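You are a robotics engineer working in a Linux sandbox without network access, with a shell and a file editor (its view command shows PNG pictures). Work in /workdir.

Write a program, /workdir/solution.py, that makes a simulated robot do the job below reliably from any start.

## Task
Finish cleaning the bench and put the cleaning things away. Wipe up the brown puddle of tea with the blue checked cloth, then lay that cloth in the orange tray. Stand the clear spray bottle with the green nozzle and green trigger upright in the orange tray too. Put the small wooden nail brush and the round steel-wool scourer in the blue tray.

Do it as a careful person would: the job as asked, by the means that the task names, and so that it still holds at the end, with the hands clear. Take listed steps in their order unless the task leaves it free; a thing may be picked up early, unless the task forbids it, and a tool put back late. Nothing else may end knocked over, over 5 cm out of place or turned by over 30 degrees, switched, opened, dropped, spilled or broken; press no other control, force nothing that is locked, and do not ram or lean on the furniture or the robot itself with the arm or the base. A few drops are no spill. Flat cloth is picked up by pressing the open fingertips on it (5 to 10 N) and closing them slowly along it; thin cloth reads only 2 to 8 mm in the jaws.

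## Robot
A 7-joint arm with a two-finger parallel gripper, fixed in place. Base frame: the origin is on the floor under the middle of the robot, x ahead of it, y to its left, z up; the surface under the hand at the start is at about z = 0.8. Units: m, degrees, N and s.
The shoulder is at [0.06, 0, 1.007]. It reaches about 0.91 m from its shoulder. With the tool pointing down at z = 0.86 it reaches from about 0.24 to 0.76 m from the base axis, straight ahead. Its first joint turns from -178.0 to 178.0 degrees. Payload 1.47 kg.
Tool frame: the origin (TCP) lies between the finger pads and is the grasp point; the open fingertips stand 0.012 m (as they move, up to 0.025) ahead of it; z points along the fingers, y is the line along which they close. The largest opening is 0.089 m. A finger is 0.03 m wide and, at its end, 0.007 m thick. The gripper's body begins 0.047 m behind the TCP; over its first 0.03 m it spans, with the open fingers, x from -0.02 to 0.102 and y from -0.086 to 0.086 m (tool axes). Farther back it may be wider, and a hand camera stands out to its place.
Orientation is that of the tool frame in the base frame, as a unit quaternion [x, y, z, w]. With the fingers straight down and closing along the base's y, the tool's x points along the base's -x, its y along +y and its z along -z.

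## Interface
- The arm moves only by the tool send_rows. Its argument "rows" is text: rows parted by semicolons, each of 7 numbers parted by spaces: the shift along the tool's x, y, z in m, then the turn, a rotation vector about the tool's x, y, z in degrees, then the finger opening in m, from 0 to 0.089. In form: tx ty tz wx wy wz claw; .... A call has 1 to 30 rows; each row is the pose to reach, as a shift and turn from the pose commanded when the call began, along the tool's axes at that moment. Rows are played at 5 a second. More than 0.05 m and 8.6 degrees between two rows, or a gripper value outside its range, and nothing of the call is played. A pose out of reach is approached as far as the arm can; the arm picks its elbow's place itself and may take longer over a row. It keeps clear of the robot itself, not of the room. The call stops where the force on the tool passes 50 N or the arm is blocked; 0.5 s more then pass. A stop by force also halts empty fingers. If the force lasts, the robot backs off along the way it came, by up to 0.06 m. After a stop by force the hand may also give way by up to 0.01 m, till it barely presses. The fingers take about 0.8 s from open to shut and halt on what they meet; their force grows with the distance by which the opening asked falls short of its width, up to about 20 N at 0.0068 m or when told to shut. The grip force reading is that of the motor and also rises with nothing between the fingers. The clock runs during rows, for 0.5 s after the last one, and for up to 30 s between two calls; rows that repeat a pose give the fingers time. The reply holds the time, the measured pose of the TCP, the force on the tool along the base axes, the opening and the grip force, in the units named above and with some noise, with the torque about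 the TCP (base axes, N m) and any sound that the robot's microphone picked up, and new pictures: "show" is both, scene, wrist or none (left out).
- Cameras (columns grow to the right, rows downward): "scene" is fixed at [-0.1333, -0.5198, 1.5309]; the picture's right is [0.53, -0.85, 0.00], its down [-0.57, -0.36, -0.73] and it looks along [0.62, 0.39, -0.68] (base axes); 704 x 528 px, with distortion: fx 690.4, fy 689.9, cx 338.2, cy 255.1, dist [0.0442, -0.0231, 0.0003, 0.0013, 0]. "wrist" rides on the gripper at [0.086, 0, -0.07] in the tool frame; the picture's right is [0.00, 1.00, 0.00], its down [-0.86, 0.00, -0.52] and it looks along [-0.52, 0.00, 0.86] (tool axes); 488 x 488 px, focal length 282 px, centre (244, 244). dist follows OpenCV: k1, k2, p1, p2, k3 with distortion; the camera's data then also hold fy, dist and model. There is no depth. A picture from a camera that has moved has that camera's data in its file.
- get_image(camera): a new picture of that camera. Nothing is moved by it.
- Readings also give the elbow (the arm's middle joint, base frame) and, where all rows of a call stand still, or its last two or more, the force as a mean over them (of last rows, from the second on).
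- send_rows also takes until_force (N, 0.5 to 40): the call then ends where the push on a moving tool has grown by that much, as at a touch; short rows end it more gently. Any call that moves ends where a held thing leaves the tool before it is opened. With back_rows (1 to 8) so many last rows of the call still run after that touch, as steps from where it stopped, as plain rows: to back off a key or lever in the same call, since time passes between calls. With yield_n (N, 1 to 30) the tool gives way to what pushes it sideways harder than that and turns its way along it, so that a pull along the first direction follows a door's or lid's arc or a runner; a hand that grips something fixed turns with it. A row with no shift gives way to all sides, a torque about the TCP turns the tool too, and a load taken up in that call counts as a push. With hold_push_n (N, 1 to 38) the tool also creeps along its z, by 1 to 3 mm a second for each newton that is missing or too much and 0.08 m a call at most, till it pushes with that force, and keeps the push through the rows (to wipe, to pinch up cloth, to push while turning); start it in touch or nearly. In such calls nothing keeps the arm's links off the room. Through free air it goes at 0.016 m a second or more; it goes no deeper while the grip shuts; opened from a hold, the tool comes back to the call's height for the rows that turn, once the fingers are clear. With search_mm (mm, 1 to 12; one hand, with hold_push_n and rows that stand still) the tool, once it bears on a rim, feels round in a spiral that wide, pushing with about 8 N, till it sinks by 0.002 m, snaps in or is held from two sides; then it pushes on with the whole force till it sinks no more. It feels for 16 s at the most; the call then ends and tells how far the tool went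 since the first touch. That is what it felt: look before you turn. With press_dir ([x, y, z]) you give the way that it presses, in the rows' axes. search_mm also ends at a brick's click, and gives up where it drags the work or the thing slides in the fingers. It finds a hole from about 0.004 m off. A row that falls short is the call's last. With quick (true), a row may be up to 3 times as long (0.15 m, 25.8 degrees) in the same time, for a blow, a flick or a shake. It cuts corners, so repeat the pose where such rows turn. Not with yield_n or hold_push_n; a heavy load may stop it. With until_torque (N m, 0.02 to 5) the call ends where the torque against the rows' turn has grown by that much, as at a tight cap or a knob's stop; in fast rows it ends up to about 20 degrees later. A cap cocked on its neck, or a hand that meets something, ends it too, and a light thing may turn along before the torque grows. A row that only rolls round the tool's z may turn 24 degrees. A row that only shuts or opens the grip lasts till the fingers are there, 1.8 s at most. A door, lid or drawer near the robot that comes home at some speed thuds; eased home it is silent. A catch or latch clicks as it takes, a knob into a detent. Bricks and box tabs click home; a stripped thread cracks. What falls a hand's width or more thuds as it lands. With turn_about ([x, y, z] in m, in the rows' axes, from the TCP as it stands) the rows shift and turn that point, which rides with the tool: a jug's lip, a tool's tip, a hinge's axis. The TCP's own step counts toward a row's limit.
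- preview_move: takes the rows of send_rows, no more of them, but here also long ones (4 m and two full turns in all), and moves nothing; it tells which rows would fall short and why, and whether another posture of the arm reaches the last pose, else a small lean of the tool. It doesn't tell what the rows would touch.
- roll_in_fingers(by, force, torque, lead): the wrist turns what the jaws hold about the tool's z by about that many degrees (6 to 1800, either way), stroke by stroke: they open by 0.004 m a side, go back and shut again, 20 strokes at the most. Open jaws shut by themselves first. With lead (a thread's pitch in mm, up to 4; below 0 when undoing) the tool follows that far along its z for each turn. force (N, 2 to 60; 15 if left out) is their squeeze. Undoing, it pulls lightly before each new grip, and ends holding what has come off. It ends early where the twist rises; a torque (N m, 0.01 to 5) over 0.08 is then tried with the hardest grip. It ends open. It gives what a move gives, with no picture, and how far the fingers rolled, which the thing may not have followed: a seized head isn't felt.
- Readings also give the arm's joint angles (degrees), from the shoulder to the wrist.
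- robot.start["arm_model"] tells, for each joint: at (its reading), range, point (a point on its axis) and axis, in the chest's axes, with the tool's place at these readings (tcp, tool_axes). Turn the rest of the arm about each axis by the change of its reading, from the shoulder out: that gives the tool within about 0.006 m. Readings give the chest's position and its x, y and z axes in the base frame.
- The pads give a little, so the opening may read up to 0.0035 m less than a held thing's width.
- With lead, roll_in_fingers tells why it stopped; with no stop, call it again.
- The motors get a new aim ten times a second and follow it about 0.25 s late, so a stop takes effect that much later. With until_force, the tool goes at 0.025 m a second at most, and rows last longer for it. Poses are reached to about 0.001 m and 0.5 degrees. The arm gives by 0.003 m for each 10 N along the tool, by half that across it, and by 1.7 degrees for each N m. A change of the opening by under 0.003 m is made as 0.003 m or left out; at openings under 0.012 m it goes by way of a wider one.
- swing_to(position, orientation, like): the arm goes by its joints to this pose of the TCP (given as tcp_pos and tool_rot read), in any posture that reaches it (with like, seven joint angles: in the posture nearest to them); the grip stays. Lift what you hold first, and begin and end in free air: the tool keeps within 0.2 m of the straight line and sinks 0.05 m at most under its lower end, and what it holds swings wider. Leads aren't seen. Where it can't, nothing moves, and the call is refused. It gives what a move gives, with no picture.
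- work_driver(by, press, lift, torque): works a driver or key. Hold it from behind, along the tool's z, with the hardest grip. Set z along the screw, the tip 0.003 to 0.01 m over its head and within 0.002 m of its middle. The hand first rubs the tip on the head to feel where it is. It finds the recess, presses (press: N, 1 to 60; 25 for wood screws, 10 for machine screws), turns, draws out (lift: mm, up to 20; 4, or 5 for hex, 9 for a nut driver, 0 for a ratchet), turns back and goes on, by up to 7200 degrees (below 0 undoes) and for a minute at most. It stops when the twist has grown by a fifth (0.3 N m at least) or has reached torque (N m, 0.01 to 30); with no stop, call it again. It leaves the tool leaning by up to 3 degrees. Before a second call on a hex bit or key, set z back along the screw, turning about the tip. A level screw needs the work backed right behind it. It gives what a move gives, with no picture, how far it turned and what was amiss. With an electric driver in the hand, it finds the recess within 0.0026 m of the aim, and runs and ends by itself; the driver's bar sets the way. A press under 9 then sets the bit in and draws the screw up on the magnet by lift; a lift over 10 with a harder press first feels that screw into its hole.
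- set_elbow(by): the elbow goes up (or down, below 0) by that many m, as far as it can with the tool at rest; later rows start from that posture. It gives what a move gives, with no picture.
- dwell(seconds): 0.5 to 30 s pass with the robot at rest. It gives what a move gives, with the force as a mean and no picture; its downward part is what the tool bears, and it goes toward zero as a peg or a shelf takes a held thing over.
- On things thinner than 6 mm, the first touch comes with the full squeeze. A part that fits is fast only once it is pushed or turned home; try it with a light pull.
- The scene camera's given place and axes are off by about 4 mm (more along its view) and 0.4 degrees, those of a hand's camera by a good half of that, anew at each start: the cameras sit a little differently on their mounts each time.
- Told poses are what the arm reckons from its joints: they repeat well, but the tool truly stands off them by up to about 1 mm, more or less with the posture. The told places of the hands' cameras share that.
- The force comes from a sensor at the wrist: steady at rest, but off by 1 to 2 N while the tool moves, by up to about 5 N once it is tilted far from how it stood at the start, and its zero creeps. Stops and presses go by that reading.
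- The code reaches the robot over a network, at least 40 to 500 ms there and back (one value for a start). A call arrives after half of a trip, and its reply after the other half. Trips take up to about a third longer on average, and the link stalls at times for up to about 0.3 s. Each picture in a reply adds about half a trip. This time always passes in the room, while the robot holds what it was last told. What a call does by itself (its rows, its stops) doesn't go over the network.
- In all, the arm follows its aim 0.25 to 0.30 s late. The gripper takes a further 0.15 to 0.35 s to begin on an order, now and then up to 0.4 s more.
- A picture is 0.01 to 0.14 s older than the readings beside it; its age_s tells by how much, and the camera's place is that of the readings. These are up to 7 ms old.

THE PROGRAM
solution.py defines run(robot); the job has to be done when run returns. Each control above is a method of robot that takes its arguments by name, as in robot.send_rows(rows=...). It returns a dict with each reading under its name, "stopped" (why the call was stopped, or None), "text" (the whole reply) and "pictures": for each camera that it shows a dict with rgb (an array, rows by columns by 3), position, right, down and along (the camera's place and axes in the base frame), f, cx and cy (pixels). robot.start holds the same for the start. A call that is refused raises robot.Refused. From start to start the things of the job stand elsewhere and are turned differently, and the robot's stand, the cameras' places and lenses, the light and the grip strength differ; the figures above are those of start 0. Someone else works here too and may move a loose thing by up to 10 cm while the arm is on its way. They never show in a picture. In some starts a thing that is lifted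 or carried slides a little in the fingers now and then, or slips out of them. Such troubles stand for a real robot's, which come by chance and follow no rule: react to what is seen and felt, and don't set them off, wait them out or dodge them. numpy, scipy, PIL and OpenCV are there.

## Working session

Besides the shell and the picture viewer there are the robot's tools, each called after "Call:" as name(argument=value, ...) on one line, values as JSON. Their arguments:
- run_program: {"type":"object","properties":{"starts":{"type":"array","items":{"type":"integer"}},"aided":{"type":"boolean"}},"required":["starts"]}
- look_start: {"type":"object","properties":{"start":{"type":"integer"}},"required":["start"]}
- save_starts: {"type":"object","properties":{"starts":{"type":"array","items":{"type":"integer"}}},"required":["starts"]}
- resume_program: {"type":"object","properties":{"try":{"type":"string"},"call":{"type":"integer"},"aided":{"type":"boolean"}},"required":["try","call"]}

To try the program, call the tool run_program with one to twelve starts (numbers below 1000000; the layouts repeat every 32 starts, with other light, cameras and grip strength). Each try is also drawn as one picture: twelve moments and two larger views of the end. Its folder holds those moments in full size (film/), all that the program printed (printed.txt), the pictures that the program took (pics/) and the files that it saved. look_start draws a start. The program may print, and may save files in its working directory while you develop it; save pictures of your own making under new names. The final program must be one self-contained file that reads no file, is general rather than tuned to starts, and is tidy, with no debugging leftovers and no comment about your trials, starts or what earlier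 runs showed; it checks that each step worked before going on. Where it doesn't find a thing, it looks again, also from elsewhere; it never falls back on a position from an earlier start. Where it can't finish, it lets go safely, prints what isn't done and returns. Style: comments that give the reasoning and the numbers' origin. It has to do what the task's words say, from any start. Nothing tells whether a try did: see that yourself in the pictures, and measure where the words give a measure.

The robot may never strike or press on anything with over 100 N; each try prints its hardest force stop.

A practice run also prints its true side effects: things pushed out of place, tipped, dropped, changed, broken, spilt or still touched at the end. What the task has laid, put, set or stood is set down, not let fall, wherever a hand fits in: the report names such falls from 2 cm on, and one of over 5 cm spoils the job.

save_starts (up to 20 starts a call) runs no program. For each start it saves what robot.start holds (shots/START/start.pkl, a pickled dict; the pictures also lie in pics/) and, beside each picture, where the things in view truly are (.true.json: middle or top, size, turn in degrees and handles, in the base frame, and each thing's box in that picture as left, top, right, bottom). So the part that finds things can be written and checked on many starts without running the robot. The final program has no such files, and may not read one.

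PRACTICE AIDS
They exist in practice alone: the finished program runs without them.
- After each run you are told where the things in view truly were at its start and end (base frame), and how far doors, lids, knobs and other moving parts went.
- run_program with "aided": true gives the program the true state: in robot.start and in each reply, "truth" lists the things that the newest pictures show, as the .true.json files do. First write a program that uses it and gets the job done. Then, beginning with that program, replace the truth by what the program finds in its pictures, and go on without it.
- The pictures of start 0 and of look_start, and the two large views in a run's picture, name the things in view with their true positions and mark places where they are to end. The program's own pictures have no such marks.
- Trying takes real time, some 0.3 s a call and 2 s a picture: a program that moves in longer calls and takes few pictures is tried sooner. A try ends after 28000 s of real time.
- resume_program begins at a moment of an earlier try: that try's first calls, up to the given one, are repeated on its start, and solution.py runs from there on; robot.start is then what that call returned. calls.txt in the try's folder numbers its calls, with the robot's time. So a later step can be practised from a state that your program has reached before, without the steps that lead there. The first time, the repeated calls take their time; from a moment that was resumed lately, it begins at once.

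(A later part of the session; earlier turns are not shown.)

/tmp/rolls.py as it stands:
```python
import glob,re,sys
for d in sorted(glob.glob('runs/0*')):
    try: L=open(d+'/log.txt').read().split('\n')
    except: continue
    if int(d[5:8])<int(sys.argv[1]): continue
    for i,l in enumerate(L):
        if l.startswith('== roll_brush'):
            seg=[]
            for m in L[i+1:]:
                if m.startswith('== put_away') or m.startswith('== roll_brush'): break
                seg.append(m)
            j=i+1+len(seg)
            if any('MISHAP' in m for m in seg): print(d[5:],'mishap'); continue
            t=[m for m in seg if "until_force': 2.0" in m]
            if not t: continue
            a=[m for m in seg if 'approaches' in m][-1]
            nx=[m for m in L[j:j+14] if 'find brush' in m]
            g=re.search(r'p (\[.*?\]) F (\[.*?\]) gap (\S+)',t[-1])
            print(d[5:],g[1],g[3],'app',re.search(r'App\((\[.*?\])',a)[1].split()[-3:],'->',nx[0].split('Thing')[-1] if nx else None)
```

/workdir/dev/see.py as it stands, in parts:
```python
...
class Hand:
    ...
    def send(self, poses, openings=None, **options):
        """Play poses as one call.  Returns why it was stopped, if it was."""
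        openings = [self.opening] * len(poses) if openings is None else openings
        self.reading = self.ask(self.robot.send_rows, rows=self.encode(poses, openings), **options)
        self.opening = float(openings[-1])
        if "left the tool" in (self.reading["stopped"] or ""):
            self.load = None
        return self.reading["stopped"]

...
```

Call:
run_program(starts=[182,183,184,185,186,187,189,190])

```text
start 182: the program ran to its end; ended at 430 s after 229 calls; force stops 0; side effects: none; picture: runs/031_start182/film.png
truly, at the start (base frame, m): checked cloth middle [0.317, -0.179, 0.803], its own corners [[0.384, -0.241, 0.805], [0.387, -0.237, 0.806], [0.369, -0.239, 0.809], [0.368, -0.234, 0.808]], 26% lying open; tray top [0.358, 0.312, 0.804], turned 74.0 degrees; green-topped spray bottle middle [0.3, -0.36, 0.907], turned -90.0 degrees; nail brush middle [0.45, -0.293, 0.817], turned -111.0 degrees; tray top [0.676, 0.041, 0.804], turned 172.0 degrees; steel scourer middle [0.623, -0.314, 0.817], turned 149.0 degrees; spray head middle [0.736, 0.022, 0.945], turned 165.0 degrees; green nozzle middle [0.3, -0.306, 1.064], turned to 0.0 degrees (shut 0.0, open 90.0); green trigger middle [0.3, -0.305, 1.028], turned to -0.0 degrees (shut 0.0, open 30.0); blue nozzle middle [0.785, 0.008, 1.068], turned to 0.0 degrees (shut 0.0, open 90.0); blue trigger middle [0.786, 0.008, 1.032], turned to -0.0 degrees (shut 0.0, open 30.0); spray head middle [0.3, -0.358, 0.941], turned -90.0 degrees; blue-topped spray bottle middle [0.733, 0.022, 0.911], turned 165.0 degrees; kitchen cleaner trigger middle [0.767, -0.236, 1.025], turned to -0.0 degrees (shut 0.0, open 20.0); sponge middle [0.64, -0.16, 0.816]; plastic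 tray middle [0.676, 0.041, 0.826], turned 172.0 degrees
truly, at the end (base frame, m): checked cloth middle [0.396, 0.256, 0.82], its own corners [[0.415, 0.329, 0.815], [0.411, 0.327, 0.815], [0.416, 0.327, 0.829], [0.416, 0.321, 0.829]], 12% lying open; tray top [0.358, 0.312, 0.804], turned 74.0 degrees; green-topped spray bottle middle [0.312, 0.277, 0.911], turned 5.0 degrees; nail brush middle [0.653, 0.083, 0.821], turned 17.0 degrees; tray top [0.676, 0.041, 0.804], turned 172.0 degrees; steel scourer middle [0.643, 0.01, 0.821], turned -127.0 degrees; spray head middle [0.736, 0.022, 0.945], turned 165.0 degrees; blue nozzle middle [0.785, 0.008, 1.068], turned to 0.0 degrees (shut 0.0, open 90.0); blue trigger middle [0.786, 0.008, 1.032], turned to -0.0 degrees (shut 0.0, open 30.0); blue-topped spray bottle middle [0.733, 0.022, 0.911], turned 165.0 degrees; kitchen cleaner trigger middle [0.767, -0.236, 1.025], turned to -0.0 degrees (shut 0.0, open 20.0); spray head middle [0.309, 0.277, 0.945], turned 5.0 degrees; plastic tray middle [0.676, 0.041, 0.826], turned 172.0 degrees; green nozzle middle [0.258, 0.272, 1.068], turned to 0.0 degrees (shut 0.0, open 90.0); soap dispenser pump middle [0.86, -0.15, 0.958], slid to -0.0 (shut 0.0, open 0.013); green trigger middle [0.257, 0.272, 1.032], turned to -0.0 degrees (shut 0.0, open 30.0)
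truly, parts that move: green nozzle turns from 0 (shut) to 90 (open) degrees: 0 at the start, 0 to 0 on the way, 0 at the end; green trigger turns from 0 (shut) to 30 (open) degrees: -0 at the start, -0 to -0 on the way, -0 at the end; blue nozzle turns from 0 (shut) to 90 (open) degrees: 0 at the start, 0 to 0 on the way, 0 at the end; blue trigger turns from 0 (shut) to 30 (open) degrees: -0 at the start, -0 to -0 on the way, -0 at the end; kitchen cleaner trigger turns from 0 (shut) to 20 (open) degrees: -0 at the start, -0 to -0 on the way, -0 at the end; soap dispenser pump slides from 0 (shut) to 13 (open) mm: -0 at the start, -0 to -0 on the way, -0 at the end
While trying to put the nail brush in the blue tray: the brush is no longer where it was
All done.

start 183: the program ran to its end; ended at 642 s after 311 calls; force stops 0; side effects: none; picture: runs/031_start183/film.png
truly, at the start (base frame, m): checked cloth middle [0.367, -0.229, 0.803], its own corners [[0.434, -0.291, 0.805], [0.437, -0.287, 0.806], [0.419, -0.289, 0.809], [0.418, -0.284, 0.808]], 26% lying open; tray top [0.368, 0.202, 0.804], turned -103.0 degrees; green-topped spray bottle middle [0.35, -0.41, 0.907], turned -90.0 degrees; nail brush middle [0.514, -0.481, 0.817], turned -90.0 degrees; tray top [0.76, 0.01, 0.804], turned -90.0 degrees; steel scourer middle [0.586, -0.336, 0.817], turned -2.0 degrees; green nozzle middle [0.35, -0.356, 1.064], turned to 0.0 degrees (shut 0.0, open 90.0); green trigger middle [0.35, -0.355, 1.028], turned to -0.0 degrees (shut 0.0, open 30.0); spray head middle [0.35, -0.408, 0.941], turned -90.0 degrees; sponge middle [0.69, -0.21, 0.816]; kitchen cleaner trigger middle [0.817, -0.286, 1.025], turned to -0.0 degrees (shut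 0.0, open 20.0); kitchen cleaner middle [0.83, -0.32, 0.935], turned -70.0 degrees; scrubbing brush middle [0.707, -0.52, 0.842], turned -10.0 degrees
truly, at the end (base frame, m): checked cloth middle [0.417, 0.243, 0.82], its own corners [[0.449, 0.298, 0.805], [0.421, 0.311, 0.826], [0.449, 0.306, 0.835], [0.451, 0.302, 0.835]], 13% lying open; tray top [0.368, 0.202, 0.804], turned -103.0 degrees; green-topped spray bottle middle [0.34, 0.28, 0.911], turned 8.0 degrees; nail brush middle [0.796, -0.032, 0.821], turned 57.0 degrees; tray top [0.76, 0.01, 0.804], turned -90.0 degrees; steel scourer middle [0.723, -0.018, 0.821], turned 22.0 degrees; spray head middle [0.771, 0.072, 0.945], turned -97.0 degrees; blue nozzle middle [0.778, 0.123, 1.068], turned to 0.0 degrees (shut 0.0, open 90.0); blue trigger middle [0.778, 0.124, 1.032], turned to -0.0 degrees (shut 0.0, open 30.0); blue-topped spray bottle middle [0.771, 0.069, 0.911], turned -97.0 degrees; kitchen cleaner trigger middle [0.817, -0.286, 1.025], turned to -0.0 degrees (shut 0.0, open 20.0); plastic tray middle [0.76, 0.01, 0.826], turned -90.0 degrees; soap dispenser pump middle [0.91, -0.2, 0.958], slid to -0.0 (shut 0.0, open 0.013); measuring jug middle [0.725, 0.25, 0.872], turned 110.0 degrees
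truly, parts that move: green nozzle turns from 0 (shut) to 90 (open) degrees: 0 at the start, 0 to 0 on the way, 0 at the end; green trigger turns from 0 (shut) to 30 (open) degrees: -0 at the start, -0 to -0 on the way, -0 at the end; kitchen cleaner trigger turns from 0 (shut) to 20 (open) degrees: -0 at the start, -0 to -0 on the way, -0 at the end; blue nozzle turns from 0 (shut) to 90 (open) degrees: 0 at the start, 0 to 0 on the way, 0 at the end; blue trigger turns from 0 (shut) to 30 (open) degrees: -0 at the start, -0 to -0 on the way, -0 at the end; soap dispenser pump slides from 0 (shut) to 13 (open) mm: -0 at the start, -0 to -0 on the way, -0 at the end
While trying to put the nail brush in the blue tray: stopped in row 13: the held thing left the tool; the commanded pose is now the measured one
While trying to put the nail brush in the blue tray: stopped in row 5: the held thing left the tool; the commanded pose is now the measured one
All done.

start 184: the program ran to its end; ended at 415 s after 205 calls; force stops 0; side effects: none; picture: runs/031_start184/film.png
truly, at the start (base frame, m): checked cloth middle [0.317, -0.279, 0.803], its own corners [[0.384, -0.341, 0.805], [0.387, -0.337, 0.806], [0.369, -0.339, 0.809], [0.368, -0.334, 0.808]], 26% lying open; tray top [0.355, 0.158, 0.804], turned -52.0 degrees; green-topped spray bottle middle [0.3, -0.46, 0.907], turned -90.0 degrees; nail brush middle [0.457, -0.377, 0.817], turned 153.0 degrees; tray top [0.732, -0.045, 0.804], turned -180.0 degrees; steel scourer middle [0.51, -0.229, 0.817], turned -154.0 degrees; checked cloth middle [0.396, 0.122, 0.807], its own corners [[0.487, 0.115, 0.809], [0.487, 0.12, 0.81], [0.475, 0.107, 0.813], [0.47, 0.11, 0.813]], 27%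 lying open; plastic tray middle [0.355, 0.158, 0.826], turned -52.0 degrees; spray head middle [0.794, -0.056, 0.945], turned 173.0 degrees; green nozzle middle [0.3, -0.406, 1.064], turned to 0.0 degrees (shut 0.0, open 90.0); green trigger middle [0.3, -0.405, 1.028], turned to -0.0 degrees (shut 0.0, open 30.0); measuring jug middle [0.675, 0.2, 0.872], turned 110.0 degrees; plastic tray middle [0.732, -0.045, 0.826], turned -180.0 degrees; blue-topped spray bottle middle [0.792, -0.056, 0.911], turned 173.0 degrees; sponge middle [0.64, -0.26, 0.816]; spray head middle [0.3, -0.458, 0.941], turned -90.0 degrees
truly, at the end (base frame, m): checked cloth middle [0.29, 0.164, 0.819], its own corners [[0.251, 0.213, 0.805], [0.252, 0.212, 0.807], [0.251, 0.211, 0.807], [0.224, 0.183, 0.806]], 14% lying open; tray top [0.355, 0.158, 0.804], turned -52.0 degrees; green-topped spray bottle middle [0.352, 0.226, 0.911], turned 14.0 degrees; nail brush middle [0.689, -0.009, 0.821], turned -158.0 degrees; tray top [0.732, -0.045, 0.804], turned -180.0 degrees; steel scourer middle [0.69, -0.087, 0.821], turned -144.0 degrees; spray head middle [0.794, -0.056, 0.945], turned 173.0 degrees; blue nozzle middle [0.845, -0.063, 1.068], turned to 0.0 degrees (shut 0.0, open 90.0); blue trigger middle [0.846, -0.063, 1.032], turned to -0.0 degrees (shut 0.0, open 30.0); kitchen cleaner trigger middle [0.767, -0.336, 1.025], turned to -0.0 degrees (shut 0.0, open 20.0); blue-topped spray bottle middle [0.792, -0.056, 0.911], turned 173.0 degrees; soap dispenser pump middle [0.86, -0.25, 0.958], slid to -0.0 (shut 0.0, open 0.013); plastic tray middle [0.732, -0.045, 0.826], turned -180.0 degrees; spray head middle [0.35, 0.226, 0.945], turned 14.0 degrees; green nozzle middle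 [0.3, 0.213, 1.068], turned to 0.0 degrees (shut 0.0, open 90.0); sponge middle [0.64, -0.26, 0.816]
truly, parts that move: green nozzle turns from 0 (shut) to 90 (open) degrees: 0 at the start, 0 to 0 on the way, 0 at the end; green trigger turns from 0 (shut) to 30 (open) degrees: -0 at the start, -0 to -0 on the way, -0 at the end; blue nozzle turns from 0 (shut) to 90 (open) degrees: 0 at the start, 0 to 0 on the way, 0 at the end; right double base unit door turns from 0 (shut) to 108 (open) degrees: 0 at the start, 0 to 0 on the way, 0 at the end; left double base unit door turns from 0 (shut) to 108 (open) degrees: 0 at the start, 0 to 0 on the way, 0 at the end; second drawer slides from 0 (shut) to 475 (open) mm: 0 at the start, 0 to 0 on the way, 0 at the end; kitchen cleaner trigger turns from 0 (shut) to 20 (open) degrees: -0 at the start, -0 to -0 on the way, -0 at the end; soap dispenser pump slides from 0 (shut) to 13 (open) mm: -0 at the start, -0 to -0 on the way, -0 at the end
All done.

start 185: the program ran to its end; ended at 401 s after 206 calls; force stops 0; side effects: none; picture: runs/031_start185/film.png
truly, at the start (base frame, m): checked cloth middle [0.417, -0.229, 0.803], its own corners [[0.484, -0.291, 0.805], [0.487, -0.287, 0.806], [0.469, -0.289, 0.809], [0.468, -0.284, 0.808]], 26% lying open; tray top [0.481, 0.204, 0.804], turned -75.0 degrees; green-topped spray bottle middle [0.4, -0.41, 0.907], turned -90.0 degrees; nail brush middle [0.621, -0.385, 0.817], turned 100.0 degrees; tray top [0.81, 0.01, 0.804], turned -90.0 degrees; steel scourer middle [0.749, -0.37, 0.817], turned 66.0 degrees; green nozzle middle [0.4, -0.356, 1.064], turned to 0.0 degrees (shut 0.0, open 90.0); green trigger middle [0.4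, -0.356, 1.028], turned to -0.0 degrees (shut 0.0, open 30.0); spray head middle [0.4, -0.408, 0.941], turned -90.0 degrees; checked cloth middle [0.505, 0.154, 0.807], its own corners [[0.585, 0.112, 0.809], [0.587, 0.116, 0.81], [0.57, 0.109, 0.813], [0.568, 0.114, 0.813]], 27% lying open; sponge middle [0.74, -0.21, 0.816]; plastic tray middle [0.481, 0.204, 0.826], turned -75.0 degrees; spray head middle [0.821, 0.072, 0.945], turned -97.0 degrees; blue nozzle middle [0.828, 0.123, 1.068], turned to 0.0 degrees (shut 0.0, open 90.0); blue trigger middle [0.828, 0.124, 1.032], turned to -0.0 degrees (shut 0.0, open 30.0)
truly, at the end (base frame, m): checked cloth middle [0.417, 0.241, 0.819], its own corners [[0.378, 0.296, 0.808], [0.378, 0.294, 0.806], [0.391, 0.302, 0.825], [0.385, 0.3, 0.825]], 13% lying open; tray top [0.481, 0.204, 0.804], turned -75.0 degrees; green-topped spray bottle middle [0.505, 0.271, 0.911], turned 38.0 degrees; nail brush middle [0.837, -0.03, 0.821], turned -135.0 degrees; tray top [0.81, 0.01, 0.804], turned -90.0 degrees; steel scourer middle [0.767, -0.004, 0.821], turned 88.0 degrees; spray head middle [0.821, 0.072, 0.945], turned -97.0 degrees; blue nozzle middle [0.828, 0.123, 1.068], turned to 0.0 degrees (shut 0.0, open 90.0); blue trigger middle [0.828, 0.124, 1.032], turned to -0.0 degrees (shut 0.0, open 30.0); green nozzle middle [0.463, 0.237, 1.068], turned to 0.0 degrees (shut 0.0, open 90.0); spray head middle [0.504, 0.269, 0.945], turned 38.0 degrees; green trigger middle [0.463, 0.237, 1.032], turned to -0.0 degrees (shut 0.0, open 30.0); blue-topped spray bottle middle [0.821, 0.069, 0.911], turned -97.0 degrees; plastic tray middle [0.81, 0.01, 0.826], turned -90.0 degrees; measuring jug middle [0.775, 0.25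, 0.872], turned 110.0 degrees; soap dispenser pump middle [0.96, -0.2, 0.958], slid to -0.0 (shut 0.0, open 0.013)
truly, parts that move: green nozzle turns from 0 (shut) to 90 (open) degrees: 0 at the start, 0 to 0 on the way, 0 at the end; green trigger turns from 0 (shut) to 30 (open) degrees: -0 at the start, -0 to -0 on the way, -0 at the end; blue nozzle turns from 0 (shut) to 90 (open) degrees: 0 at the start, 0 to 0 on the way, 0 at the end; blue trigger turns from 0 (shut) to 30 (open) degrees: -0 at the start, -0 to -0 on the way, -0 at the end; kitchen cleaner trigger turns from 0 (shut) to 20 (open) degrees: -0 at the start, -0 to -0 on the way, -0 at the end; soap dispenser pump slides from 0 (shut) to 13 (open) mm: -0 at the start, -0 to -0 on the way, -0 at the end
All done.

start 186: the program ran to its end; ended at 523 s after 256 calls; force stops 0; side effects: none; picture: runs/031_start186/film.png
truly, at the start (base frame, m): checked cloth middle [0.367, -0.229, 0.803], its own corners [[0.434, -0.291, 0.805], [0.437, -0.287, 0.806], [0.419, -0.289, 0.809], [0.418, -0.284, 0.808]], 26% lying open; tray top [0.406, 0.174, 0.804], turned -10.0 degrees; green-topped spray bottle middle [0.35, -0.41, 0.907], turned -90.0 degrees; nail brush middle [0.458, -0.398, 0.817], turned -165.0 degrees; tray top [0.76, 0.01, 0.804], turned -90.0 degrees; steel scourer middle [0.622, -0.399, 0.817], turned 63.0 degrees; green nozzle middle [0.35, -0.356, 1.064], turned to 0.0 degrees (shut 0.0, open 90.0); green trigger middle [0.35, -0.355, 1.028], turned to -0.0 degrees (shut 0.0, open 30.0); spray head middle [0.35, -0.408, 0.941], turned -90.0 degrees; plastic tray middle [0.406, 0.174, 0.826], turned -10.0 degrees; checked cloth middle [0.461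, 0.175, 0.807], its own corners [[0.533, 0.229, 0.809], [0.53, 0.233, 0.81], [0.529, 0.215, 0.813], [0.524, 0.215, 0.813]], 27% lying open; spray head middle [0.771, 0.072, 0.945], turned -97.0 degrees; sponge middle [0.69, -0.21, 0.816]; blue nozzle middle [0.778, 0.123, 1.068], turned to 0.0 degrees (shut 0.0, open 90.0); blue trigger middle [0.778, 0.124, 1.032], turned to -0.0 degrees (shut 0.0, open 30.0); blue-topped spray bottle middle [0.771, 0.07, 0.911], turned -97.0 degrees
truly, at the end (base frame, m): checked cloth middle [0.349, 0.136, 0.817], its own corners [[0.428, 0.127, 0.816], [0.426, 0.131, 0.818], [0.419, 0.111, 0.827], [0.412, 0.108, 0.828]], 12% lying open; tray top [0.406, 0.174, 0.804], turned -10.0 degrees; green-topped spray bottle middle [0.368, 0.226, 0.911], turned 10.0 degrees; nail brush middle [0.798, -0.03, 0.821], turned -126.0 degrees; tray top [0.76, 0.01, 0.804], turned -90.0 degrees; steel scourer middle [0.724, -0.014, 0.821], turned 98.0 degrees; spray head middle [0.771, 0.072, 0.945], turned -97.0 degrees; blue nozzle middle [0.778, 0.123, 1.068], turned to 0.0 degrees (shut 0.0, open 90.0); blue trigger middle [0.778, 0.124, 1.032], turned to -0.0 degrees (shut 0.0, open 30.0); blue-topped spray bottle middle [0.771, 0.07, 0.911], turned -97.0 degrees; kitchen cleaner trigger middle [0.817, -0.286, 1.025], turned to -0.0 degrees (shut 0.0, open 20.0); spray head middle [0.366, 0.225, 0.945], turned 10.0 degrees; plastic tray middle [0.76, 0.01, 0.826], turned -90.0 degrees; soap dispenser pump middle [0.91, -0.2, 0.958], slid to -0.0 (shut 0.0, open 0.013); measuring jug middle [0.725, 0.25, 0.872], turned 110.0 degrees
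truly, parts that move: green nozzle turns from 0 (shut) to 90 (open) degrees: 0 at the start, 0 to 0 on the way, 0 at the end; green trigger turns from 0 (shut) to 30 (open) degrees: -0 at the start, -0 to -0 on the way, -0 at the end; blue nozzle turns from 0 (shut) to 90 (open) degrees: 0 at the start, 0 to 0 on the way, 0 at the end; blue trigger turns from 0 (shut) to 30 (open) degrees: -0 at the start, -0 to -0 on the way, -0 at the end; right double base unit door turns from 0 (shut) to 108 (open) degrees: 0 at the start, 0 to 0 on the way, 0 at the end; left double base unit door turns from 0 (shut) to 108 (open) degrees: 0 at the start, 0 to 0 on the way, 0 at the end; kitchen cleaner trigger turns from 0 (shut) to 20 (open) degrees: -0 at the start, -0 to -0 on the way, -0 at the end; soap dispenser pump slides from 0 (shut) to 13 (open) mm: -0 at the start, -0 to -0 on the way, -0 at the end
While trying to stand the bottle in the orange tray: the jaws do not hold the bottle
While trying to stand the bottle in the orange tray: the jaws do not hold the bottle
All done.

start 187: the program ran to its end; ended at 489 s after 229 calls; force stops 0; side effects: none; picture: runs/031_start187/film.png
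truly, at the start (base frame, m): checked cloth middle [0.317, -0.229, 0.803], its own corners [[0.384, -0.291, 0.805], [0.387, -0.287, 0.806], [0.369, -0.289, 0.809], [0.368, -0.284, 0.808]], 26% lying open; tray top [0.332, 0.256, 0.804], turned 170.0 degrees; green-topped spray bottle middle [0.3, -0.41, 0.907], turned -90.0 degrees; nail brush middle [0.429, -0.382, 0.817], turned -178.0 degrees; tray top [0.754, 0.001, 0.804], turned -178.0 degrees; steel scourer middle [0.467, -0.503, 0.817], turned 122.0 degrees; green trigger middle [0.3, -0.355, 1.028], turned to -0.0 degrees (shut 0.0, open 30.0); spray head middle [0.3, -0.408, 0.941], turned -90.0 degrees; sponge middle [0.64, -0.21, 0.816]; kitchen cleaner trigger middle [0.767, -0.286, 1.025], turned to -0.0 degrees (shut 0.0, open 20.0)
truly, at the end (base frame, m): checked cloth middle [0.393, 0.299, 0.82], its own corners [[0.318, 0.311, 0.815], [0.319, 0.305, 0.815], [0.32, 0.313, 0.829], [0.325, 0.311, 0.83]], 12% lying open; tray top [0.332, 0.256, 0.804], turned 170.0 degrees; green-topped spray bottle middle [0.377, 0.208, 0.911], turned 12.0 degrees; nail brush middle [0.705, 0.042, 0.821], turned -159.0 degrees; tray top [0.754, 0.001, 0.804], turned -178.0 degrees; steel scourer middle [0.714, -0.037, 0.821], turned 119.0 degrees; spray head middle [0.816, -0.008, 0.945], turned 175.0 degrees; blue nozzle middle [0.867, -0.013, 1.068], turned to 0.0 degrees (shut 0.0, open 90.0); blue trigger middle [0.868, -0.013, 1.032], turned to -0.0 degrees (shut 0.0, open 30.0); kitchen cleaner trigger middle [0.767, -0.286, 1.025], turned to -0.0 degrees (shut 0.0, open 20.0); blue-topped spray bottle middle [0.814, -0.008, 0.911], turned 175.0 degrees; soap dispenser pump middle [0.86, -0.2, 0.958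], slid to -0.0 (shut 0.0, open 0.013); spray head middle [0.374, 0.207, 0.945], turned 12.0 degrees; green nozzle middle [0.324, 0.197, 1.068], turned to 0.0 degrees (shut 0.0, open 90.0); plastic tray middle [0.754, 0.001, 0.826], turned -178.0 degrees; green trigger middle [0.323, 0.196, 1.032], turned to -0.0 degrees (shut 0.0, open 30.0)
truly, parts that move: green trigger turns from 0 (shut) to 30 (open) degrees: -0 at the start, -0 to -0 on the way, -0 at the end; kitchen cleaner trigger turns from 0 (shut) to 20 (open) degrees: -0 at the start, -0 to -0 on the way, -0 at the end; green nozzle turns from 0 (shut) to 90 (open) degrees: 0 at the start, 0 to 0 on the way, 0 at the end; blue nozzle turns from 0 (shut) to 90 (open) degrees: 0 at the start, 0 to 0 on the way, 0 at the end; blue trigger turns from 0 (shut) to 30 (open) degrees: -0 at the start, -0 to -0 on the way, -0 at the end; soap dispenser pump slides from 0 (shut) to 13 (open) mm: -0 at the start, -0 to -0 on the way, -0 at the end
While trying to put the nail brush in the blue tray: the brush is no longer where it was
All done.

start 189: the program ran to its end; ended at 410 s after 203 calls; force stops 0; side effects: none; picture: runs/031_start189/film.png
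truly, at the start (base frame, m): checked cloth middle [0.367, -0.279, 0.803], its own corners [[0.434, -0.341, 0.805], [0.437, -0.337, 0.806], [0.419, -0.339, 0.809], [0.418, -0.334, 0.808]], 26% lying open; tray top [0.394, 0.183, 0.804], turned 75.0 degrees; green-topped spray bottle middle [0.35, -0.46, 0.907], turned -90.0 degrees; nail brush middle [0.531, -0.208, 0.817], turned -61.0 degrees; tray top [0.796, -0.061, 0.804], turned -174.0 degrees; steel scourer middle [0.525, -0.446, 0.817], turned 3.0 degrees; plastic tray middle [0.394, 0.183, 0.826], turned 75.0 degrees; checked cloth middle [0.398, 0.238, 0.807], its own corners [[0.349, 0.314, 0.809], [0.346, 0.311, 0.81], [0.363, 0.309, 0.813], [0.363, 0.304, 0.813]], 27% lying open; funnel middle [0.35, 0.47, 0.862], turned -90.0 degrees
truly, at the end (base frame, m): checked cloth middle [0.44, 0.123, 0.817], its own corners [[0.417, 0.067, 0.805], [0.425, 0.065, 0.805], [0.441, 0.059, 0.821], [0.44, 0.063, 0.823]], 11% lying open; tray top [0.394, 0.183, 0.804], turned 75.0 degrees; green-topped spray bottle middle [0.35, 0.135, 0.911], turned 7.0 degrees; nail brush middle [0.754, -0.109, 0.821], turned -22.0 degrees; tray top [0.796, -0.061, 0.804], turned -174.0 degrees; steel scourer middle [0.761, -0.03, 0.821], turned 9.0 degrees; spray head middle [0.859, -0.066, 0.945], turned 179.0 degrees; blue nozzle middle [0.91, -0.066, 1.068], turned to 0.0 degrees (shut 0.0, open 90.0); blue trigger middle [0.911, -0.066, 1.032], turned to -0.0 degrees (shut 0.0, open 30.0); blue-topped spray bottle middle [0.856, -0.066, 0.911], turned 179.0 degrees; spray head middle [0.347, 0.134, 0.945], turned 7.0 degrees; kitchen cleaner trigger middle [0.817, -0.336, 1.025], turned to -0.0 degrees (shut 0.0, open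 20.0); measuring jug middle [0.725, 0.2, 0.872], turned 110.0 degrees; green nozzle middle [0.296, 0.128, 1.068], turned to 0.0 degrees (shut 0.0, open 90.0); soap dispenser pump middle [0.91, -0.25, 0.958], slid to -0.0 (shut 0.0, open 0.013); plastic tray middle [0.796, -0.061, 0.826], turned -174.0 degrees
truly, parts that move: green nozzle turns from 0 (shut) to 90 (open) degrees: 0 at the start, 0 to 0 on the way, 0 at the end; green trigger turns from 0 (shut) to 30 (open) degrees: -0 at the start, -0 to -0 on the way, -0 at the end; right double base unit door turns from 0 (shut) to 108 (open) degrees: 0 at the start, 0 to 0 on the way, 0 at the end; left double base unit door turns from 0 (shut) to 108 (open) degrees: 0 at the start, 0 to 0 on the way, 0 at the end; kitchen cleaner trigger turns from 0 (shut) to 20 (open) degrees: -0 at the start, -0 to -0 on the way, -0 at the end; second drawer slides from 0 (shut) to 475 (open) mm: 0 at the start, 0 to 0 on the way, 0 at the end; blue trigger turns from 0 (shut) to 30 (open) degrees: -0 at the start, -0 to -0 on the way, -0 at the end; soap dispenser pump slides from 0 (shut) to 13 (open) mm: -0 at the start, -0 to -0 on the way, -0 at the end
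All done.

start 190: the program ran to its end; ended at 439 s after 205 calls; force stops 0; side effects: none; picture: runs/031_start190/film.png
truly, at the start (base frame, m): checked cloth middle [0.417, -0.229, 0.803], its own corners [[0.484, -0.291, 0.805], [0.487, -0.287, 0.806], [0.469, -0.289, 0.809], [0.468, -0.284, 0.808]], 26% lying open; tray top [0.418, 0.166, 0.804], turned -173.0 degrees; green-topped spray bottle middle [0.4, -0.41, 0.907], turned -90.0 degrees; nail brush middle [0.558, -0.477, 0.817], turned 56.0 degrees; tray top [0.81, 0.01, 0.804], turned -90.0 degrees; steel scourer middle [0.726, -0.386, 0.817], turned -110.0 degrees; plastic tray middle [0.418, 0.166, 0.826], turned -173.0 degrees; checked cloth middle [0.366, 0.149, 0.807], its own corners [[0.314, 0.074, 0.809], [0.318, 0.072, 0.81], [0.313, 0.089, 0.813], [0.318, 0.091, 0.813]], 27% lying open; spray head middle [0.821, 0.072, 0.945], turned -97.0 degrees; blue nozzle middle [0.828, 0.123, 1.068], turned to 0.0 degrees (shut 0.0, open 90.0)
truly, at the end (base frame, m): checked cloth middle [0.456, 0.219, 0.819], its own corners [[0.396, 0.221, 0.816], [0.398, 0.219, 0.814], [0.399, 0.187, 0.828], [0.406, 0.186, 0.827]], 13% lying open; tray top [0.418, 0.166, 0.804], turned -173.0 degrees; green-topped spray bottle middle [0.48, 0.134, 0.911], turned -17.0 degrees; nail brush middle [0.834, -0.044, 0.821], turned -147.0 degrees; tray top [0.81, 0.01, 0.804], turned -90.0 degrees; steel scourer middle [0.769, -0.011, 0.821], turned -67.0 degrees; spray head middle [0.821, 0.072, 0.945], turned -97.0 degrees; blue nozzle middle [0.828, 0.123, 1.068], turned to 0.0 degrees (shut 0.0, open 90.0); blue trigger middle [0.828, 0.124, 1.032], turned to -0.0 degrees (shut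 0.0, open 30.0); spray head middle [0.478, 0.135, 0.945], turned -17.0 degrees; green nozzle middle [0.429, 0.15, 1.068], turned to 0.0 degrees (shut 0.0, open 90.0); green trigger middle [0.428, 0.15, 1.032], turned to -0.0 degrees (shut 0.0, open 30.0); blue-topped spray bottle middle [0.821, 0.069, 0.911], turned -97.0 degrees; kitchen cleaner trigger middle [0.867, -0.286, 1.025], turned to -0.0 degrees (shut 0.0, open 20.0); plastic tray middle [0.81, 0.01, 0.826], turned -90.0 degrees; soap dispenser pump middle [0.96, -0.2, 0.958], slid to -0.0 (shut 0.0, open 0.013)
truly, parts that move: blue nozzle turns from 0 (shut) to 90 (open) degrees: 0 at the start, 0 to 0 on the way, 0 at the end; green nozzle turns from 0 (shut) to 90 (open) degrees: 0 at the start, 0 to 0 on the way, 0 at the end; green trigger turns from 0 (shut) to 30 (open) degrees: -0 at the start, -0 to -0 on the way, -0 at the end; kitchen cleaner trigger turns from 0 (shut) to 20 (open) degrees: -0 at the start, -0 to -0 on the way, -0 at the end; soap dispenser pump slides from 0 (shut) to 13 (open) mm: -0 at the start, -0 to -0 on the way, -0 at the end; blue trigger turns from 0 (shut) to 30 (open) degrees: -0 at the start, -0 to -0 on the way, -0 at the end
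All done.
```

```bash
cd /workdir; grep -E "^== |MISHAP|find bottle|> share|send_rows (11|4|[0-9]+ \{)|> lower|home_in" runs/031_start186/log.txt | sed -n '/stand_bottle/,/put_away/p' | sed -e 's/ q \[.*\]//' -e 's/stopped in row/row/' -e 's/the force on the tool changed by as much.*/touch/' -e 's/; the commanded.*//' -e 's/send_rows//' -e 's/ [0-9.]*s$//' -e 's/hov\[.*\] cost/cost/'| cut -c1-130; python /tmp/tea2.py 031; python /tmp/rolls.py 31
```

```text
== stand_bottle 
  > find bottle Thing(0.352 -0.405 y92 s0.82)
== take bottle
  > find bottle Thing(0.352 -0.405 y92 s0.83)
  > home_in bottle App([  0.353  -0.409   1.045 -88.067   0.      0.   ] cost 0.19 clear 0.060)
108  16 {'until_force': 3.0} t 205.6 p [0.3537, -0.4092, 1.0444] F [-0.3, 0.5, 0.4] gap 0.0595  
  > share green 0.19981308778127035
110  11  t 210.2 p [0.3534, -0.4094, 1.0447] F [-0.6, 0.4, 0.2] gap 0.0269  
111  4  t 212.3 p [0.3535, -0.4091, 1.0695] F [-0.3, 0.5, -1.4] gap 0.0233  
!! MISHAP stand_bottle  the jaws do not hold the bottle
== let_go 
113  11  t 216.2 p [0.3536, -0.4088, 1.1257] F [-0.1, 0.4, -1.2] gap 0.0233  
114  30 {'until_force': 2.0} t 219.8 p [0.3535, -0.4094, 1.0657] F [-0.6, 0.2, 0.4] gap 0.0233 STOP row 14: touch
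== stand_bottle 
118  11  t 228.7 p [0.3537, -0.4089, 1.1996] F [-0.3, 0.1, -0.1] gap 0.0581  
  > find bottle Thing(0.351 -0.409 y91 s0.81)
== take bottle
  > find bottle Thing(0.351 -0.409 y91 s0.81)
  > home_in bottle App([  0.353  -0.413   1.045 -89.173   0.      0.   ] cost 0.19 clear 0.060)
135  17 {'until_force': 3.0} t 254.2 p [0.3543, -0.4119, 1.045] F [-0.4, 0.3, 0.4] gap 0.06  
  > share green 0.1973467469215393
137  11  t 258.1 p [0.3542, -0.412, 1.0452] F [-0.5, 0.2, 0.3] gap 0.0269  
138  4  t 260.3 p [0.3518, -0.4134, 1.07] F [-0.6, 0.5, 0.2] gap 0.0185  
!! MISHAP stand_bottle  the jaws do not hold the bottle
== let_go 
140  11  t 264.2 p [0.354, -0.4136, 1.125] F [-0.4, 0.4, -1.5] gap 0.0185  
141  30 {'until_force': 2.0} t 267.5 p [0.3534, -0.4129, 1.0702] F [-0.3, 0.5, 0.3] gap 0.0185 STOP row 13: touch
== stand_bottle 
  > find bottle Thing(0.354 -0.410 y93 s0.77)
== take bottle
  > find bottle Thing(0.353 -0.410 y93 s0.82)
  > home_in bottle App([  0.355  -0.413   1.045 -86.691   0.      0.   ] cost 0.18 clear 0.060)
162  16 {'until_force': 3.0} t 306.0 p [0.3548, -0.4126, 1.0447] F [-0.2, 0.5, 0.3] gap 0.06  
  > share green 0.23277636369069418
164  11  t 310.6 p [0.3547, -0.4127, 1.0451] F [-0.3, 0.2, 0.6] gap 0.0269  
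165  4  t 312.1 p [0.355, -0.4129, 1.0698] F [-0.4, 0.4, -1.0] gap 0.0269  
== set_down bottle
  > share orange 0.8648871904538001
170  10 {'until_force': 2.0} t 332.2 p [0.3636, 0.227, 1.0787] F [-0.5, 0.5, -0.9] gap 0.0269  
171  15 {'until_force': 2.0} t 335.3 p [0.3641, 0.228, 1.0488] F [-0.1, 0.0, 0.5] gap 0.0269 STOP row 12: touch
  > lower  -0.0003594001580151662
== stand_bottle 
175  11  t 344.2 p [0.364, 0.2269, 1.2004] F [-0.4, 0.4, -0.4] gap 0.0605  
  > find bottle Thing(0.367 0.227 y-170 s0.83)
== put_away brush
== stand_bottle 
  > find bottle Thing(0.367 0.227 y-170 s0.83)
== put_away brush
031_start183 mishap
031_start183 [0.5106, -0.1724, 0.8412] 0.0281 app ['-193.182', '8.09', '-58.814]'] -> (0.500 -0.148 y154 s0.88) FALLEN 0.1s
031_start183 [0.4906, -0.1456, 0.8384] 0.0338 app ['161.304', '2.447', '57.944]'] -> (0.480 -0.156 y-18 s1.00) 0.1s
```

View /workdir/view/m1.png

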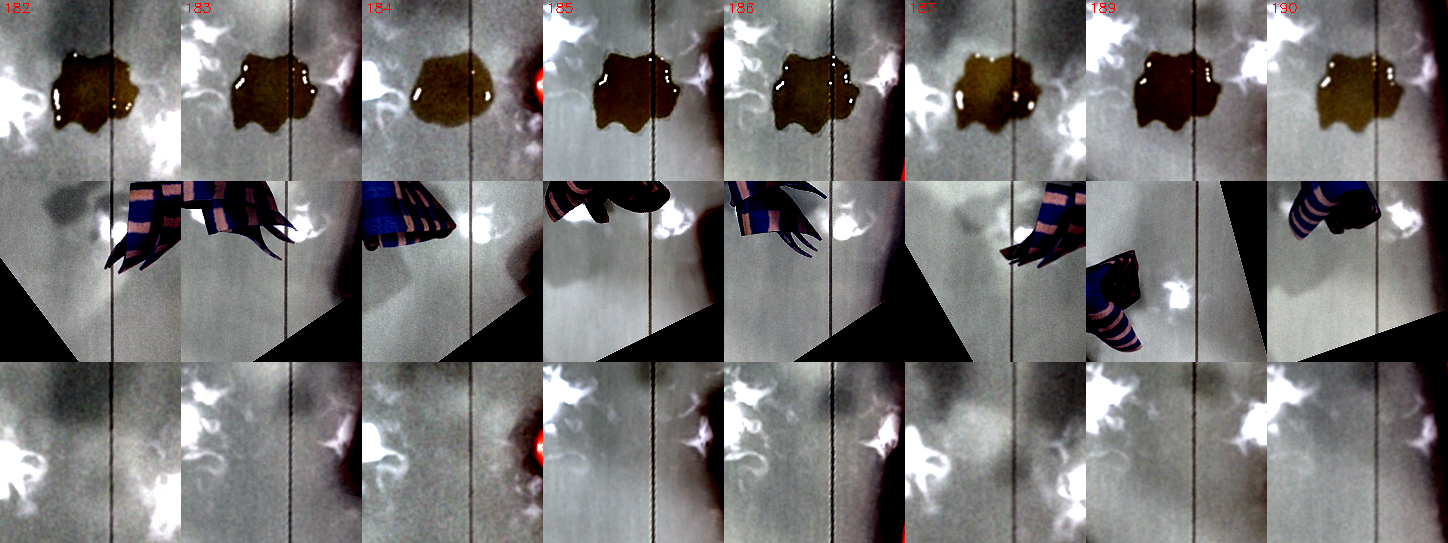

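```bash
cd /workdir; ls; ls src dev; wc -l src/*.py; cat dev/build.sh
```

```text
dev
pics
runs
shots
solution.py
src
src_v1
start0
view
dev:
base.py
bot.py
botview.py
build.sh
crop.py
e1.py
e2.py
e3.py
e4.py
e5.py
ed.py
handview.py
hook.py
kin.py
lg.sh
mk.sh
mont.py
moved.py
pick.py
pv.py
replay.py
resume.py
see.py
see023.py
stat1.py
stat2.py
states
strip.py
t1.py
t2.py
t3.py
t4.py
t5.py
t6.py
t7.py
tab.py
wrap.py
x_resume.py

src:
a_head.py
b_see.py
c_room.py
d_move.py
e_plan.py
f_job.py
g_job.py
  119 src/a_head.py
  262 src/b_see.py
   91 src/c_room.py
  282 src/d_move.py
  116 src/e_plan.py
  213 src/f_job.py
  481 src/g_job.py
 1564 total
#!/bin/bash
cd /workdir
cat src/a_head.py src/b_see.py src/c_room.py src/d_move.py src/e_plan.py src/f_job.py src/g_job.py > dev/see.py
if [ "$1" = final ]; then cp dev/see.py solution.py; else cat dev/see.py dev/hook.py $1 dev/wrap.py > solution.py; fi
python -c "import solution"
```

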